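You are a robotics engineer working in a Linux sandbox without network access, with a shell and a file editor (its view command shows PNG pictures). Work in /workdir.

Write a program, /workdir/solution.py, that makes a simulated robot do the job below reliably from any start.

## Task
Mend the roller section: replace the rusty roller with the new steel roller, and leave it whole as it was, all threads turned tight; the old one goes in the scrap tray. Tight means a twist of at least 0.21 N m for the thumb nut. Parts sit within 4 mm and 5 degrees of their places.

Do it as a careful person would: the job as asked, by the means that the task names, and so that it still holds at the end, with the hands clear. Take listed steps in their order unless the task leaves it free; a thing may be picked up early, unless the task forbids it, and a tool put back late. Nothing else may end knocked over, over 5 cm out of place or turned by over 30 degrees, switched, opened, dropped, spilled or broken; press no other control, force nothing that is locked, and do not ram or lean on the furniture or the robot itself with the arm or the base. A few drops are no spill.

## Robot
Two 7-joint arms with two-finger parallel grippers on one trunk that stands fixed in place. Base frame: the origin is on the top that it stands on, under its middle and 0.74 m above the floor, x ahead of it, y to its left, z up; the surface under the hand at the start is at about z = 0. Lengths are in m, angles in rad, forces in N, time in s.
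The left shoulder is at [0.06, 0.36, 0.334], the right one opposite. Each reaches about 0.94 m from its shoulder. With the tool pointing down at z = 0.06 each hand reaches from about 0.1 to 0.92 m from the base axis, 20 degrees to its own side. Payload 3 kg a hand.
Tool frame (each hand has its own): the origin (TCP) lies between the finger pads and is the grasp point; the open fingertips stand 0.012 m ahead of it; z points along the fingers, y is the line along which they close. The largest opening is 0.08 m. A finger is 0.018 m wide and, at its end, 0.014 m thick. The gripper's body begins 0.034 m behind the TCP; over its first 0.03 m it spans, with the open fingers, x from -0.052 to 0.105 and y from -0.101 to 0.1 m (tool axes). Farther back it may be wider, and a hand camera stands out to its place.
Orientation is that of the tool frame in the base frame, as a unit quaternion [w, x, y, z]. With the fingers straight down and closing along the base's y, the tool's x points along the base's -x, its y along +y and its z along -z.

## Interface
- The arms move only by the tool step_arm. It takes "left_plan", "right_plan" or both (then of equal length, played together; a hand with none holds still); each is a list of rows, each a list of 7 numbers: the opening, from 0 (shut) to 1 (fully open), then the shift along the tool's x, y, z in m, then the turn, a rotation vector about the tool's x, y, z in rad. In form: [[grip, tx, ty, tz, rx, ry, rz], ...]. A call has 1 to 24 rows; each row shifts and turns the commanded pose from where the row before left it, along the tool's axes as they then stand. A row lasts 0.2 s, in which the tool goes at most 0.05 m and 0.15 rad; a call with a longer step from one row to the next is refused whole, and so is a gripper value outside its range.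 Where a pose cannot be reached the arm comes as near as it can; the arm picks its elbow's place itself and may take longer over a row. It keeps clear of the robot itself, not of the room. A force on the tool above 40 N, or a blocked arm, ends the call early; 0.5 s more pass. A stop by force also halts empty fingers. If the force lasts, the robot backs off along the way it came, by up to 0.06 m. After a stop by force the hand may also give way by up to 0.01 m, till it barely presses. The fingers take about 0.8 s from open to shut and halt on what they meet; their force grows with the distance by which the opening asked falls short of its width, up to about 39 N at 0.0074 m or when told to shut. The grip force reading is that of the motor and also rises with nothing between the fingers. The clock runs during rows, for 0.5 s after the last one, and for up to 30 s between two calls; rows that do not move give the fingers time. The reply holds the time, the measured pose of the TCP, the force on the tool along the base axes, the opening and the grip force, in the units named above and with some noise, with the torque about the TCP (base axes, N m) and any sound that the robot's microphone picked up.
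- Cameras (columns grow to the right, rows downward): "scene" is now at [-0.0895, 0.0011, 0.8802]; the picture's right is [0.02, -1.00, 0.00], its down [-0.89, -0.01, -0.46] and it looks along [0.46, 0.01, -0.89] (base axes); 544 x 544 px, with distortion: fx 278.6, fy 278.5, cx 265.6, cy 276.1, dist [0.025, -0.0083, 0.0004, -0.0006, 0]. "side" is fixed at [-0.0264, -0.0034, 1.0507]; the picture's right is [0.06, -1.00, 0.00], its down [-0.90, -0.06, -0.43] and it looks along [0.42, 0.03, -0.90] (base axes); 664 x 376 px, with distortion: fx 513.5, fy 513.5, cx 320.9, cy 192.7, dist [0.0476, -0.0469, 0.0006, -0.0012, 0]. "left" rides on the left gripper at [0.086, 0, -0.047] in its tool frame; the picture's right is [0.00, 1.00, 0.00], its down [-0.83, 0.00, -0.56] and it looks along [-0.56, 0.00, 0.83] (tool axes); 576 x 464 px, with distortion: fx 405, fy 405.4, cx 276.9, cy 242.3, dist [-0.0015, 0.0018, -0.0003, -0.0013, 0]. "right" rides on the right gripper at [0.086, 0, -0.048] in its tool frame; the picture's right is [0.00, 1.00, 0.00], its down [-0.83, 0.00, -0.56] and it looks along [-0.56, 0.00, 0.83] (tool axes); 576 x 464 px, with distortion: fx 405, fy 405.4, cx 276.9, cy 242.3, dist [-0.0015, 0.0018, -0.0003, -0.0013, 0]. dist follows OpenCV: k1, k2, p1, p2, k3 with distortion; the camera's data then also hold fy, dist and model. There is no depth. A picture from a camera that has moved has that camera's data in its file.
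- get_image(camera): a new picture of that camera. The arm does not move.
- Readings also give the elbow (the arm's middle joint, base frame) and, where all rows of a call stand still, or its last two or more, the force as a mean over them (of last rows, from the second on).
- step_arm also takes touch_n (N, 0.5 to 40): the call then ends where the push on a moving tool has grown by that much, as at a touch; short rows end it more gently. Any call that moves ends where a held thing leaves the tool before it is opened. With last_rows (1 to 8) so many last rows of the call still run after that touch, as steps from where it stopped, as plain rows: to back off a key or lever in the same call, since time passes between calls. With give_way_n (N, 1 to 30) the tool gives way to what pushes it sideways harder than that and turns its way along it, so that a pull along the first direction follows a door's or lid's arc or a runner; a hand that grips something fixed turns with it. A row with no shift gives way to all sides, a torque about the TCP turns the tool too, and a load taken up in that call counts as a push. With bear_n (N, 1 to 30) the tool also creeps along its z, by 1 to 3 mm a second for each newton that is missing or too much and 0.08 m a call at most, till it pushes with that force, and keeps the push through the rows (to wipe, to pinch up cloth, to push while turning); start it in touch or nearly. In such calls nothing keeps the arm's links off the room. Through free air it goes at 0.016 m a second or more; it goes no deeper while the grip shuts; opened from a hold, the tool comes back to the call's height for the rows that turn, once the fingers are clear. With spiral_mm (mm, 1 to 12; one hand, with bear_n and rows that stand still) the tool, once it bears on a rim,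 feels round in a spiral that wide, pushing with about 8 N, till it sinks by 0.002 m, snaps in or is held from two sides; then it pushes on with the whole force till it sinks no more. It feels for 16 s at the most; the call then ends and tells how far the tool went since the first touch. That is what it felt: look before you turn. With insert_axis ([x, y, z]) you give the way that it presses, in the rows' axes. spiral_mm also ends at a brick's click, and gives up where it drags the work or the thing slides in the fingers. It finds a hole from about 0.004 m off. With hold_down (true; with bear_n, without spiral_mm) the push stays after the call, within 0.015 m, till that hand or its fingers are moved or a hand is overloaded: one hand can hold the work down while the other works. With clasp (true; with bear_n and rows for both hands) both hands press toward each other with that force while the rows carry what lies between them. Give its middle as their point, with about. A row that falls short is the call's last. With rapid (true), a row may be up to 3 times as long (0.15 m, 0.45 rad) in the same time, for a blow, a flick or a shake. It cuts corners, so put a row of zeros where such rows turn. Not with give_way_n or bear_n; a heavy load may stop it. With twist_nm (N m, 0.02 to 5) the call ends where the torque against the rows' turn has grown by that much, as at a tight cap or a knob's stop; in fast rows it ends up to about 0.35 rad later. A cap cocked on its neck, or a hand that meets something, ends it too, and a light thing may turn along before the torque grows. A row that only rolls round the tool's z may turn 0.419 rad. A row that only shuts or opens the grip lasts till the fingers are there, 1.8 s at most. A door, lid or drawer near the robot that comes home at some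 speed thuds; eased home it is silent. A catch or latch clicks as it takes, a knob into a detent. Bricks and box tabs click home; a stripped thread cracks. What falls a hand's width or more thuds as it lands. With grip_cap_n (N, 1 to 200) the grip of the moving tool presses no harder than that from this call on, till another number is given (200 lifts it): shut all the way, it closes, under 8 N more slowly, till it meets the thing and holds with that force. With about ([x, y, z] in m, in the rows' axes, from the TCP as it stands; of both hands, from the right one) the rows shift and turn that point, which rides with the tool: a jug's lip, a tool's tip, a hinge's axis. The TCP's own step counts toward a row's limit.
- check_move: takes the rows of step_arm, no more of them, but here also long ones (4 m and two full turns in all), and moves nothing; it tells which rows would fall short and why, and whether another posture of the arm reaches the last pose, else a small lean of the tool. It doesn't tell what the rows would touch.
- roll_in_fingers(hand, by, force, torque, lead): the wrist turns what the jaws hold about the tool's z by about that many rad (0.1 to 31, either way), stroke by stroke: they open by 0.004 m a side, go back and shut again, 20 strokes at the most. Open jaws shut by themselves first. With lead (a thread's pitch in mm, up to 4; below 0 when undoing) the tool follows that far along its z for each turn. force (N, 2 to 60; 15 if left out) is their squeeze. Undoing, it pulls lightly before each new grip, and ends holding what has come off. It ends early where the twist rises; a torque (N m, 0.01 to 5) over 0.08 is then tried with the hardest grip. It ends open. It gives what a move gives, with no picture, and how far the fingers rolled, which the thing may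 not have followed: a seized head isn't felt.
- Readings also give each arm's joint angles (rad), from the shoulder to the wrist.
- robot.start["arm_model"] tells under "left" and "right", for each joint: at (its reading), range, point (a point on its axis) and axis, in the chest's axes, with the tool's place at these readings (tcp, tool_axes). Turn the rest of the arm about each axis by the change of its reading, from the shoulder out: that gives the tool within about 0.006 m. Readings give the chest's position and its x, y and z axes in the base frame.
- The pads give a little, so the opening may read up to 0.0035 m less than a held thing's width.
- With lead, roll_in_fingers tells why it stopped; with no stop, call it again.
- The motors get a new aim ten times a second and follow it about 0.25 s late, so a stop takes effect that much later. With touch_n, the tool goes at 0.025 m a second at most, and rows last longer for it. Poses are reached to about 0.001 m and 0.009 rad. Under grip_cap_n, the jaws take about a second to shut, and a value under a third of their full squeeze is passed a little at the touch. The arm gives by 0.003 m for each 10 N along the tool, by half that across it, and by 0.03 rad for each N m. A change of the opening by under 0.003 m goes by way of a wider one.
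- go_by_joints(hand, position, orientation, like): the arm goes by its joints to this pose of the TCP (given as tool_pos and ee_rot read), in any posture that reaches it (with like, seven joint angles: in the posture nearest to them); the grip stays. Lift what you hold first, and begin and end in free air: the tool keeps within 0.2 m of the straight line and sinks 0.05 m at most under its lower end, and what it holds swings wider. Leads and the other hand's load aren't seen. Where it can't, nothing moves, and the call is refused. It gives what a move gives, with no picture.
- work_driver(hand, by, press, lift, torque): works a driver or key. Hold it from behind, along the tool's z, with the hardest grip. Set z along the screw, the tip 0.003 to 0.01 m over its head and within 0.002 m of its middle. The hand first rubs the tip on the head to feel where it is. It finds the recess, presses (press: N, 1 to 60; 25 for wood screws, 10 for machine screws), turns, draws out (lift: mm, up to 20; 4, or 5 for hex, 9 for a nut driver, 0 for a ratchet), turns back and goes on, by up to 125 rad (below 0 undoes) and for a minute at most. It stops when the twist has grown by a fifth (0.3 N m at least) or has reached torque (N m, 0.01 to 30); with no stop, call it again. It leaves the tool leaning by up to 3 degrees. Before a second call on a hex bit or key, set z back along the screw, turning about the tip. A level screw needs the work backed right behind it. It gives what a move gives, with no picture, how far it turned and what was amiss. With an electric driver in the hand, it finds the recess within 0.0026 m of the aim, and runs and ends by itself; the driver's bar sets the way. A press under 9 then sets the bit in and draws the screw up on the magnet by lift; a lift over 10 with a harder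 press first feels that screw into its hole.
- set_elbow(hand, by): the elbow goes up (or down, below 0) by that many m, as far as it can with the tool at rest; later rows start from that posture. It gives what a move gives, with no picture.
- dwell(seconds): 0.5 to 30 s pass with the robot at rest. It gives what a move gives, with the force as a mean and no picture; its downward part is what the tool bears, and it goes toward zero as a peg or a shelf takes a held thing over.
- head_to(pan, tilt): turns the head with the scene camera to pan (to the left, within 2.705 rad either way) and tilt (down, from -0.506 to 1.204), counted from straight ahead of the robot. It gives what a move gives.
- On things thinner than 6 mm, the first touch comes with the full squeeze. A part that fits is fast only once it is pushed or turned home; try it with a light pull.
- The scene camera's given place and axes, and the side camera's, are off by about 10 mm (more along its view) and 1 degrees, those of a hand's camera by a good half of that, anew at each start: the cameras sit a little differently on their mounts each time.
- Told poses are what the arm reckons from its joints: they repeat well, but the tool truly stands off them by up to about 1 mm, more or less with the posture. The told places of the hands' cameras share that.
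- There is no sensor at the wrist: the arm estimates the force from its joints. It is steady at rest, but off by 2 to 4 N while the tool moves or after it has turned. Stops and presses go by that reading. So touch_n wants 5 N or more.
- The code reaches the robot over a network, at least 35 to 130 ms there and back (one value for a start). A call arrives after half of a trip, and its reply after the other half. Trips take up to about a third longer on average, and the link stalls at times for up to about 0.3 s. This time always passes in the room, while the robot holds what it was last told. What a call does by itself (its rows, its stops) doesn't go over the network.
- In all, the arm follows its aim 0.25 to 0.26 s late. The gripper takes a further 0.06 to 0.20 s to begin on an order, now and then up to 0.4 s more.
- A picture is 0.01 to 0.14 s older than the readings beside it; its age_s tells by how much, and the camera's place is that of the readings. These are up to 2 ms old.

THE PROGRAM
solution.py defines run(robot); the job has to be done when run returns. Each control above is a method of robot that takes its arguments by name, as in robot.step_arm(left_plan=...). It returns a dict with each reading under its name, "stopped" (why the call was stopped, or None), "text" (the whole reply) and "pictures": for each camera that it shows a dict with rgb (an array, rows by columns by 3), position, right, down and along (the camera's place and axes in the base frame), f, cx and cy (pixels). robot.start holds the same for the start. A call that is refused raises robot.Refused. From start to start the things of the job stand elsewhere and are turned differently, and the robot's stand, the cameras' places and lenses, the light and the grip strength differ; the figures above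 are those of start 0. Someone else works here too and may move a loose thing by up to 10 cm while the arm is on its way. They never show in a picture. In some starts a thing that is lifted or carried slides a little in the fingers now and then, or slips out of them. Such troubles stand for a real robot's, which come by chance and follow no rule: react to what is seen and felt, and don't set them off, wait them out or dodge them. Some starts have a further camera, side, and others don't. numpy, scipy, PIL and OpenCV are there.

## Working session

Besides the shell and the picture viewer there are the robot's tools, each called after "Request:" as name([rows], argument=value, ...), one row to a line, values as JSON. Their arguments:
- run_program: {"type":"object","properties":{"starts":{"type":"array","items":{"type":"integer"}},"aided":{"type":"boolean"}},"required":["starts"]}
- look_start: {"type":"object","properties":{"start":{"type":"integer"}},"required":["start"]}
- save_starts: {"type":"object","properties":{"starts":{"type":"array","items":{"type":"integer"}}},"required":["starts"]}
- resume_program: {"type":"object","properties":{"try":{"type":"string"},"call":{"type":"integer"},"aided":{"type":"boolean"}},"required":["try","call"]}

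Start 0 reads:
t: 0.0
left_tool_pos: [0.6381, 0.2267, 0.2697]
left_ee_rot: [0.001, 0.0, 1.0, 0.0]
left_wrist_force: [0.0, 0.0, 0.0]
left_torque: [0.0, 0.0, 0.0]
left_finger_gap: 0.0799
left_finger_force: 0.1
left_joint angles: [0.154, 0.197, 0.077, 1.981, -0.019, 0.963, 0.239]
left_elbow: [0.1999, 0.3319, 0.628]
right_tool_pos: [0.4552, -0.2633, 0.33]
right_ee_rot: [0.002, -0.001, 1.0, -0.001]
right_wrist_force: [0.0, 0.0, 0.0]
right_torque: [0.0, 0.0, 0.0]
right_finger_gap: 0.0799
right_finger_force: 0.0
right_joint angles: [0.086, -0.433, 0.147, 2.517, 0.068, 1.051, 0.182]
right_elbow: [0.0009, -0.353, 0.6551]
chest position: [-0.0002, 0.0, 0.3339]
chest axes: [[1.0, 0.0, 0.0], [0.0, 1.0, 0.0], [0.0, 0.0, 1.0]]
head pan, tilt: [0.016, 1.093]
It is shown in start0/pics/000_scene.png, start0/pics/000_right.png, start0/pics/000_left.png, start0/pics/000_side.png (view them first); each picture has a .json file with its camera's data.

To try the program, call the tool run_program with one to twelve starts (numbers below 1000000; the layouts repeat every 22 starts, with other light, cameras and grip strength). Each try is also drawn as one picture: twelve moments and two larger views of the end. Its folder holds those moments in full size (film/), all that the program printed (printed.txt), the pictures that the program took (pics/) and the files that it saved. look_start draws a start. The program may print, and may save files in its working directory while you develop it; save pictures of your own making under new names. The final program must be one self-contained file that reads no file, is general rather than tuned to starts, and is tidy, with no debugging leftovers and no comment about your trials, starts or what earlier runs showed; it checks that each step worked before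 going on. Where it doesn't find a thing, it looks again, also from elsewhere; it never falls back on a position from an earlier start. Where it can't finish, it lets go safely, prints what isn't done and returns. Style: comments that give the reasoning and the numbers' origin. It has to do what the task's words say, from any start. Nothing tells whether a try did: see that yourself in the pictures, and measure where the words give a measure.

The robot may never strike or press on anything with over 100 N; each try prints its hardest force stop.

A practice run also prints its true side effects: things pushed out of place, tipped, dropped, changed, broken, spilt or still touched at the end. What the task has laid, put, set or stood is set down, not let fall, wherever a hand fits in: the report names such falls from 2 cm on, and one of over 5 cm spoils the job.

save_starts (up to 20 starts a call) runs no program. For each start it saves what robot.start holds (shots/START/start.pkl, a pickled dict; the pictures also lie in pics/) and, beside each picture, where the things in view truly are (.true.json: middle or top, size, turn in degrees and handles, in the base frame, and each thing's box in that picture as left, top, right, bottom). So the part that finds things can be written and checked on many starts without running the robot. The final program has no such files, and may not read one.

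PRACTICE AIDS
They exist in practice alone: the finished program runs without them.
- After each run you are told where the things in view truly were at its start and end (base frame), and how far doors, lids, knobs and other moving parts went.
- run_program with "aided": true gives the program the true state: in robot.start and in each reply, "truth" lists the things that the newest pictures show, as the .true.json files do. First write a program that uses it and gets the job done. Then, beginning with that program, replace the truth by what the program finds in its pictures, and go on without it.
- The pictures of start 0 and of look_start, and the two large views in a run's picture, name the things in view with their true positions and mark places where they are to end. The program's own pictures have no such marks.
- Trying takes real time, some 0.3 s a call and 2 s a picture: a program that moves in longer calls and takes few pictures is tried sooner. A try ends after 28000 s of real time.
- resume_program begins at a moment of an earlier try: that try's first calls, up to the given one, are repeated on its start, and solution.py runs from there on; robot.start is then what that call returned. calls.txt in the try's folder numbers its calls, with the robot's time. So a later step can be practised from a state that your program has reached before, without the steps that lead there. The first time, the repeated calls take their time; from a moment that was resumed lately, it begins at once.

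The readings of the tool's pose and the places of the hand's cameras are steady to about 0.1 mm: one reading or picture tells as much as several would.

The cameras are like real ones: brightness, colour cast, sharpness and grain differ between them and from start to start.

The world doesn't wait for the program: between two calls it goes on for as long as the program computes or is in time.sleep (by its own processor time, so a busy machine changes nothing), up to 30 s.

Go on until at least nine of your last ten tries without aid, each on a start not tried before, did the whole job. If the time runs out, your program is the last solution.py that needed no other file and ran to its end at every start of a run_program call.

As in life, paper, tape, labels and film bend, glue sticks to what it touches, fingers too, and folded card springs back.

```bash
cd /workdir; ls -laR . | head -50; cat start0/pics/*.json; nproc; python3 -c "import cv2, scipy, numpy; print(cv2.__version__, scipy.__version__, numpy.__version__)"
```

```text
.:
total 16
drwxr-xr-x  4 agent agent 4096 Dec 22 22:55 .
drwxr-xr-x 22 root  root  4096 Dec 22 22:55 ..
drwxr-xr-x  2 agent agent 4096 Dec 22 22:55 pics
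drwxr-xr-x  3 agent agent 4096 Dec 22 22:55 start0

./pics:
total 8
drwxr-xr-x 2 agent agent 4096 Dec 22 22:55 .
drwxr-xr-x 4 agent agent 4096 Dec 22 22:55 ..

./start0:
total 12
drwxr-xr-x 3 agent agent 4096 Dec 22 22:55 .
drwxr-xr-x 4 agent agent 4096 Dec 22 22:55 ..
drwxr-xr-x 2 agent agent 4096 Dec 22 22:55 pics

./start0/pics:
total 1308
drwxr-xr-x 2 agent agent   4096 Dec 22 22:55 .
drwxr-xr-x 3 agent agent   4096 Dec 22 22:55 ..
-rw-r--r-- 1 agent agent    274 Jan  1  1970 000_left.json
-rw-r--r-- 1 agent agent 279063 Jan  1  1970 000_left.png
-rw-r--r-- 1 agent agent    277 Jan  1  1970 000_right.json
-rw-r--r-- 1 agent agent 307659 Jan  1  1970 000_right.png
-rw-r--r-- 1 agent agent    276 Jan  1  1970 000_scene.json
-rw-r--r-- 1 agent agent 376832 Jan  1  1970 000_scene.png
-rw-r--r-- 1 agent agent    277 Jan  1  1970 000_side.json
-rw-r--r-- 1 agent agent 342766 Jan  1  1970 000_side.png
{"position": [0.5521, 0.2268, 0.3167], "right": [0.001, 1.0, 0.0009], "down": [0.8266, -0.0013, 0.5628], "along": [0.5628, 0.0002, -0.8266], "f": 405.0, "cx": 276.9, "cy": 242.3, "fy": 405.4, "dist": [-0.0015, 0.0018, -0.0003, -0.0013, 0], "model": "radial", "age_s": 0.095}{"position": [0.3696, -0.2631, 0.3768], "right": [-0.0018, 1.0, -0.0012], "down": [0.8259, 0.0021, 0.5638], "along": [0.5638, 0.0001, -0.8259], "f": 405.0, "cx": 276.9, "cy": 242.3, "fy": 405.4, "dist": [-0.0015, 0.0018, -0.0003, -0.0013, 0], "model": "radial", "age_s": 0.079}{"position": [-0.0895, 0.0011, 0.8802], "right": [0.0165, -0.9999, 0.0], "down": [-0.888, -0.0146, -0.4596], "along": [0.4595, 0.0076, -0.8881], "f": 278.6, "cx": 265.6, "cy": 276.1, "fy": 278.5, "dist": [0.025, -0.0083, 0.0004, -0.0006, 0], "model": "radial", "age_s": 0.087}{"position": [-0.0264, -0.0034, 1.0507], "right": [0.0646, -0.9979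, 0.0], "down": [-0.9029, -0.0585, -0.4258], "along": [0.4249, 0.0275, -0.9048], "f": 513.5, "cx": 320.9, "cy": 192.7, "fy": 513.5, "dist": [0.0476, -0.0469, 0.0006, -0.0012, 0], "model": "radial", "age_s": 0.1}2
4.12.0 1.16.1 2.3.5
```

View /workdir/start0/pics/000_scene.png

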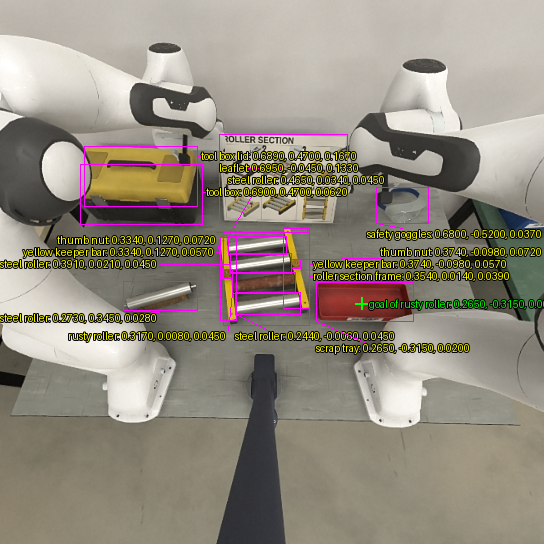

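View /workdir/start0/pics/000_right.png

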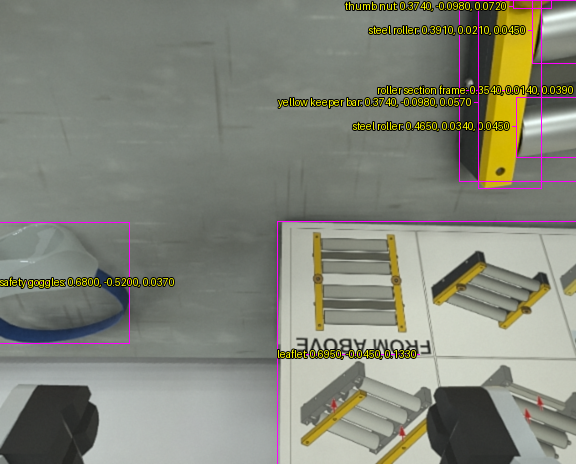

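View /workdir/start0/pics/000_left.png

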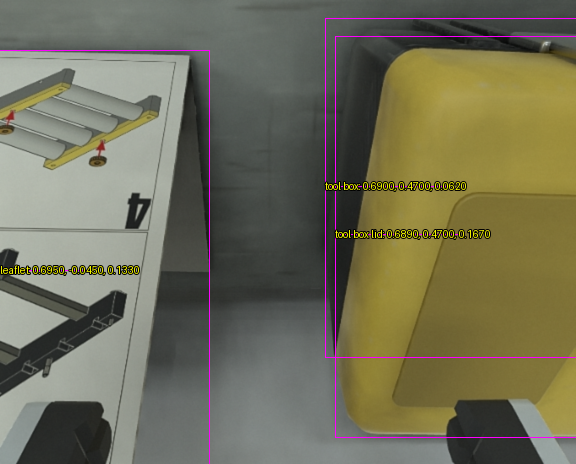

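View /workdir/start0/pics/000_side.png

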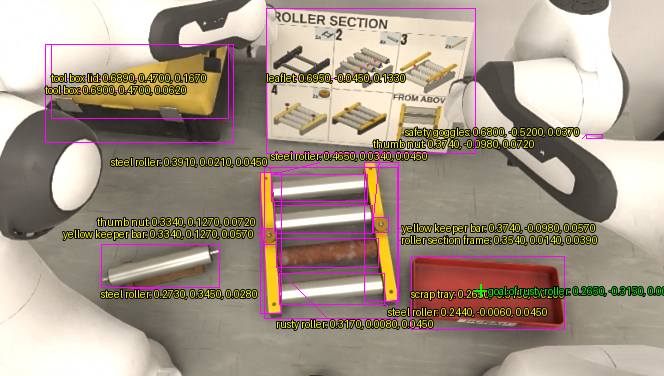

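Request:
save_starts(starts=[0,1,2,3,4,5,6,7,8,9,10,11,12,13,14,15,16,17,18,19])

```text
shots/0: start.pkl, pics/000_scene.true.json, pics/000_right.true.json, pics/000_left.true.json, pics/000_side.true.json
shots/1: start.pkl, pics/000_scene.true.json, pics/000_right.true.json, pics/000_left.true.json, pics/000_side.true.json
shots/2: start.pkl, pics/000_scene.true.json, pics/000_right.true.json, pics/000_left.true.json, pics/000_side.true.json
shots/3: start.pkl, pics/000_scene.true.json, pics/000_right.true.json, pics/000_left.true.json, pics/000_side.true.json
shots/4: start.pkl, pics/000_scene.true.json, pics/000_right.true.json, pics/000_left.true.json, pics/000_side.true.json
shots/5: start.pkl, pics/000_scene.true.json, pics/000_right.true.json, pics/000_left.true.json, pics/000_side.true.json
shots/6: start.pkl, pics/000_scene.true.json, pics/000_right.true.json, pics/000_left.true.json, pics/000_side.true.json
shots/7: start.pkl, pics/000_scene.true.json, pics/000_right.true.json, pics/000_left.true.json, pics/000_side.true.json
shots/8: start.pkl, pics/000_scene.true.json, pics/000_right.true.json, pics/000_left.true.json, pics/000_side.true.json
shots/9: start.pkl, pics/000_scene.true.json, pics/000_right.true.json, pics/000_left.true.json, pics/000_side.true.json
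shots/10: start.pkl, pics/000_scene.true.json, pics/000_right.true.json, pics/000_left.true.json, pics/000_side.true.json
shots/11: start.pkl, pics/000_scene.true.json, pics/000_right.true.json, pics/000_left.true.json, pics/000_side.true.json
shots/12: start.pkl, pics/000_scene.true.json, pics/000_right.true.json, pics/000_left.true.json, pics/000_side.true.json
shots/13: start.pkl, pics/000_scene.true.json, pics/000_right.true.json, pics/000_left.true.json, pics/000_side.true.json
shots/14: start.pkl, pics/000_scene.true.json, pics/000_right.true.json, pics/000_left.true.json, pics/000_side.true.json
shots/15: start.pkl, pics/000_scene.true.json, pics/000_right.true.json, pics/000_left.true.json, pics/000_side.true.json
shots/16: start.pkl, pics/000_scene.true.json, pics/000_right.true.json, pics/000_left.true.json, pics/000_side.true.json
shots/17: start.pkl, pics/000_scene.true.json, pics/000_right.true.json, pics/000_left.true.json, pics/000_side.true.json
shots/18: start.pkl, pics/000_scene.true.json, pics/000_right.true.json, pics/000_left.true.json, pics/000_side.true.json
shots/19: start.pkl, pics/000_scene.true.json, pics/000_right.true.json, pics/000_left.true.json, pics/000_side.true.json
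```

Request:
save_starts(starts=[20,21,22,23,24,25,26,27,28,29,30,31,32,33,34,35,36,37,38,39])

```text
shots/20: start.pkl, pics/000_scene.true.json, pics/000_right.true.json, pics/000_left.true.json, pics/000_side.true.json
shots/21: start.pkl, pics/000_scene.true.json, pics/000_right.true.json, pics/000_left.true.json, pics/000_side.true.json
shots/22: start.pkl, pics/000_scene.true.json, pics/000_right.true.json, pics/000_left.true.json, pics/000_side.true.json
shots/23: start.pkl, pics/000_scene.true.json, pics/000_right.true.json, pics/000_left.true.json, pics/000_side.true.json
shots/24: start.pkl, pics/000_scene.true.json, pics/000_right.true.json, pics/000_left.true.json, pics/000_side.true.json
shots/25: start.pkl, pics/000_scene.true.json, pics/000_right.true.json, pics/000_left.true.json, pics/000_side.true.json
shots/26: start.pkl, pics/000_scene.true.json, pics/000_right.true.json, pics/000_left.true.json, pics/000_side.true.json
shots/27: start.pkl, pics/000_scene.true.json, pics/000_right.true.json, pics/000_left.true.json, pics/000_side.true.json
shots/28: start.pkl, pics/000_scene.true.json, pics/000_right.true.json, pics/000_left.true.json, pics/000_side.true.json
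shots/29: start.pkl, pics/000_scene.true.json, pics/000_right.true.json, pics/000_left.true.json, pics/000_side.true.json
shots/30: start.pkl, pics/000_scene.true.json, pics/000_right.true.json, pics/000_left.true.json, pics/000_side.true.json
shots/31: start.pkl, pics/000_scene.true.json, pics/000_right.true.json, pics/000_left.true.json, pics/000_side.true.json
shots/32: start.pkl, pics/000_scene.true.json, pics/000_right.true.json, pics/000_left.true.json, pics/000_side.true.json
shots/33: start.pkl, pics/000_scene.true.json, pics/000_right.true.json, pics/000_left.true.json, pics/000_side.true.json
shots/34: start.pkl, pics/000_scene.true.json, pics/000_right.true.json, pics/000_left.true.json, pics/000_side.true.json
shots/35: start.pkl, pics/000_scene.true.json, pics/000_right.true.json, pics/000_left.true.json, pics/000_side.true.json
shots/36: start.pkl, pics/000_scene.true.json, pics/000_right.true.json, pics/000_left.true.json, pics/000_side.true.json
shots/37: start.pkl, pics/000_scene.true.json, pics/000_right.true.json, pics/000_left.true.json, pics/000_side.true.json
shots/38: start.pkl, pics/000_scene.true.json, pics/000_right.true.json, pics/000_left.true.json, pics/000_side.true.json
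shots/39: start.pkl, pics/000_scene.true.json, pics/000_right.true.json, pics/000_left.true.json, pics/000_side.true.json
```

```bash
cd /workdir; ls shots/0 shots/0/pics; cat shots/0/pics/000_scene.true.json; echo; python3 -c "
import pickle
s=pickle.load(open('shots/0/start.pkl','rb'))
for k,v in s.items():
    if k=='pictures':
        for c,p in v.items(): print(c,{a:(b if a!='rgb' else b.shape) for a,b in p.items()})
    else: print(k,repr(v))
"
```

```text
shots/0:
pics
start.pkl

shots/0/pics:
000_left.json
000_left.png
000_left.true.json
000_right.json
000_right.png
000_right.true.json
000_scene.json
000_scene.png
000_scene.true.json
000_side.json
000_side.png
000_side.true.json
{"time_s": 0.0, "things": [{"name": "roller section frame", "centre": [0.354, 0.014, 0.039], "size": [0.25, 0.3, 0.078], "yaw": -80.0, "tilt": 0, "foot_top_z": [0.0, 0.078], "box": [223, 232, 309, 325]}, {"name": "steel roller", "centre": [0.244, -0.006, 0.045], "size": [0.236, 0.04, 0.04], "yaw": -80.0, "tilt": 0, "foot_top_z": [0.025, 0.065], "box": [235, 292, 300, 314]}, {"name": "steel roller", "centre": [0.273, 0.345, 0.028], "size": [0.236, 0.04, 0.04], "yaw": -71.0, "tilt": 0, "foot_top_z": [0.008, 0.048], "box": [123, 281, 197, 310]}, {"name": "steel roller", "centre": [0.391, 0.021, 0.045], "size": [0.236, 0.04, 0.04], "yaw": -80.0, "tilt": 0, "foot_top_z": [0.025, 0.065], "box": [230, 253, 291, 273]}, {"name": "steel roller", "centre": [0.465, 0.034, 0.045], "size": [0.236, 0.04, 0.04], "yaw": -80.0, "tilt": 0, "foot_top_z": [0.025, 0.065], "box": [228, 236, 286, 254]}, {"name": "yellow keeper bar", "centre": [0.334, 0.127, 0.057], "size": [0.022, 0.3, 0.014], "yaw": -80.0, "tilt": 0, "foot_top_z": [0.05, 0.064], "box": [220, 237, 236, 320]}, {"name": "yellow keeper bar", "centre":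 [0.374, -0.098, 0.057], "size": [0.022, 0.3, 0.014], "yaw": -80.0, "tilt": 0, "foot_top_z": [0.05, 0.064], "box": [283, 228, 309, 308]}, {"name": "thumb nut", "centre": [0.334, 0.127, 0.072], "size": [0.03, 0.03, 0.015], "yaw": -80.0, "tilt": 0, "foot_top_z": [0.064, 0.079], "box": [222, 269, 232, 278]}, {"name": "thumb nut", "centre": [0.374, -0.098, 0.072], "size": [0.03, 0.03, 0.015], "yaw": -80.0, "tilt": 0, "foot_top_z": [0.064, 0.079], "box": [291, 259, 300, 268]}, {"name": "rusty roller", "centre": [0.317, 0.008, 0.045], "size": [0.236, 0.04, 0.04], "yaw": -80.0, "tilt": 0, "foot_top_z": [0.025, 0.065], "box": [232, 272, 295, 293]}, {"name": "scrap tray", "top": [0.265, -0.315, 0.004], "size": [0.284, 0.114], "yaw": -90.0}, {"name": "tool box lid", "centre": [0.689, 0.47, 0.167], "handles": [[0.583, 0.474, 0.131]], "moves": "turns", "axis": [0.03, 1.0, 0.0], "pivot": [0.796, 0.466, 0.125], "now": -0.0, "shut_open": [0.0, 105.0], "box": [84, 146, 197, 206]}, {"name": "leaflet", "centre": [0.695, -0.045, 0.133], "size": [0.42, 0.193, 0.265], "yaw": -91.0, "tilt": 0, "foot_top_z": [0.0, 0.265], "box": [219, 134, 347, 223]}, {"name": "tool box", "centre": [0.69, 0.47, 0.062], "size": [0.4, 0.208, 0.123], "yaw": -92.0, "tilt": 0, "foot_top_z": [0.0, 0.123], "box": [80, 164, 202, 224]}, {"name": "scrap tray", "centre": [0.265, -0.315, 0.02], "size": [0.29, 0.12, 0.04], "yaw": -90.0, "tilt": 0, "foot_top_z": [0.0, 0.04], "box": [316, 282, 413, 321]}, {"name": "safety goggles", "centre": [0.68, -0.52, 0.037], "size": [0.164, 0.159, 0.076], "yaw": -65.0, "tilt": 1, "foot_top_z": [-0.001, 0.076], "box": [376, 187, 428, 223]}]}
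stopped None
text 't: 0.0\nleft_tool_pos: [0.6381, 0.2267, 0.2697]\nleft_ee_rot: [0.001, 0.0, 1.0, 0.0]\nleft_wrist_force: [0.0, 0.0, 0.0]\nleft_torque: [0.0, 0.0, 0.0]\nleft_finger_gap: 0.0799\nleft_finger_force: 0.1\nleft_joint angles: [0.154, 0.197, 0.077, 1.981, -0.019, 0.963, 0.239]\nleft_elbow: [0.1999, 0.3319, 0.628]\nright_tool_pos: [0.4552, -0.2633, 0.33]\nright_ee_rot: [0.002, -0.001, 1.0, -0.001]\nright_wrist_force: [0.0, 0.0, 0.0]\nright_torque: [0.0, 0.0, 0.0]\nright_finger_gap: 0.0799\nright_finger_force: 0.0\nright_joint angles: [0.086, -0.433, 0.147, 2.517, 0.068, 1.051, 0.182]\nright_elbow: [0.0009, -0.353, 0.6551]\nchest position: [-0.0002, 0.0, 0.3339]\nchest axes: [[1.0, 0.0, 0.0], [0.0, 1.0, 0.0], [0.0, 0.0, 1.0]]\nhead pan, tilt: [0.016, 1.093]'
t 0.0
left_tool_pos [0.6381, 0.2267, 0.2697]
left_ee_rot [0.001, 0.0, 1.0, 0.0]
left_wrist_force [0.0, 0.0, 0.0]
left_torque [0.0, 0.0, 0.0]
left_finger_gap 0.0799
left_finger_force 0.1
left_joint angles [0.154, 0.197, 0.077, 1.981, -0.019, 0.963, 0.239]
left_elbow [0.1999, 0.3319, 0.628]
right_tool_pos [0.4552, -0.2633, 0.33]
right_ee_rot [0.002, -0.001, 1.0, -0.001]
right_wrist_force [0.0, 0.0, 0.0]
right_torque [0.0, 0.0, 0.0]
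right_finger_gap 0.0799
right_finger_force 0.0
right_joint angles [0.086, -0.433, 0.147, 2.517, 0.068, 1.051, 0.182]
right_elbow [0.0009, -0.353, 0.6551]
chest position [-0.0002, 0.0, 0.3339]
chest axes [[1.0, 0.0, 0.0], [0.0, 1.0, 0.0], [0.0, 0.0, 1.0]]
head pan, tilt [0.016, 1.093]
scene {'position': array([-0.0895,  0.0011,  0.8802]), 'right': array([ 0.0165, -0.9999,  0.    ]), 'down': array([-0.888 , -0.0146, -0.4596]), 'along': array([ 0.4595,  0.0076, -0.8881]), 'f': 278.6, 'cx': 265.6, 'cy': 276.1, 'fy': 278.5, 'dist': array([ 0.025 , -0.0083,  0.0004, -0.0006,  0.    ]), 'model': 'radial', 'age_s': 0.087, 'rgb': (544, 544, 3)}
right {'position': array([ 0.3696, -0.2631,  0.3768]), 'right': array([-0.0018,  1.    , -0.0012]), 'down': array([0.8259, 0.0021, 0.5638]), 'along': array([ 5.638e-01,  1.000e-04, -8.259e-01]), 'f': 405.0, 'cx': 276.9, 'cy': 242.3, 'fy': 405.4, 'dist': array([-0.0015,  0.0018, -0.0003, -0.0013,  0.    ]), 'model': 'radial', 'age_s': 0.079, 'rgb': (464, 576, 3)}
left {'position': array([0.5521, 0.2268, 0.3167]), 'right': array([1.e-03, 1.e+00, 9.e-04]), 'down': array([ 0.8266, -0.0013,  0.5628]), 'along': array([ 5.628e-01,  2.000e-04, -8.266e-01]), 'f': 405.0, 'cx': 276.9, 'cy': 242.3, 'fy': 405.4, 'dist': array([-0.0015,  0.0018, -0.0003, -0.0013,  0.    ]), 'model': 'radial', 'age_s': 0.095, 'rgb': (464, 576, 3)}
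side {'position': array([-0.0264, -0.0034,  1.0507]), 'right': array([ 0.0646, -0.9979,  0.    ]), 'down': array([-0.9029, -0.0585, -0.4258]), 'along': array([ 0.4249,  0.0275, -0.9048]), 'f': 513.5, 'cx': 320.9, 'cy': 192.7, 'fy': 513.5, 'dist': array([ 0.0476, -0.0469,  0.0006, -0.0012,  0.    ]), 'model': 'radial', 'age_s': 0.1, 'rgb': (376, 664, 3)}
arm_model {'left': {'at': [0.15307, 0.19705, 0.07749, 1.98095, -0.01955, 0.96325, 0.23963], 'range': [[-2.86234, 2.86234], [-1.72788, 1.72788], [-2.86234, 2.86234], [0.10472, 3.03687], [-2.86234, 2.86234], [-0.57596, 3.12414], [-3.64774, 2.07694]], 'point': [[0.06, 0.36, 0.0], [0.06, 0.36, 0.0], [0.1212, 0.3506, 0.3099], [0.1999, 0.332, 0.2938], [0.5524, 0.2474, 0.1427], [0.5524, 0.2474, 0.1427], [0.638, 0.2265, 0.0358]], 'axis': [[0.0, 0.0, -1.0], [0.1525, 0.9883, 0.0], [-0.1935, 0.0299, -0.9806], [0.2271, 0.9738, -0.0152], [-0.7982, 0.195, 0.57], [0.2379, 0.9713, 0.0009], [-0.0013, -0.0006, 1.0]], 'slides': [False, False, False, False, False, False, False], 'tcp': [0.6382, 0.2266, -0.0642], 'tool_axes': [[-1.0, 0.0007, -0.0013], [0.0007, 1.0, 0.0006], [0.0013, 0.0006, -1.0]]}, 'right': {'at': [0.08482, -0.43249, 0.14661, 2.51729, 0.06842, 1.05139, 0.18204], 'range': [[-2.86234, 2.86234], [-1.72788, 1.72788], [-2.86234, 2.86234], [0.10472, 3.03687], [-2.86234, 2.86234], [-0.57596, 3.12414], [-3.64774, 2.07694]], 'point': [[0.06, -0.36, 0.0], [0.06, -0.36, 0.0], [-0.072, -0.3712, 0.2869], [0.0009, -0.3529, 0.3211], [0.368, -0.279, 0.2028], [0.368, -0.279, 0.2028], [0.4548, -0.2631, 0.0961]], 'axis': [[0.0, 0.0, 1.0], [-0.0847, 0.9964, 0.0], [-0.4176, -0.0355, 0.9079], [-0.2159, 0.9745, -0.0612], [0.8547, 0.1583, -0.4944], [-0.1831, 0.9831, -0.0017], [0.0026, -0.0013, -1.0]], 'slides': [False, False, False, False, False, False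, False], 'tcp': [0.4551, -0.2632, -0.0039], 'tool_axes': [[-1.0, -0.002, -0.0026], [-0.002, 1.0, -0.0013], [0.0026, -0.0013, -1.0]]}}
```

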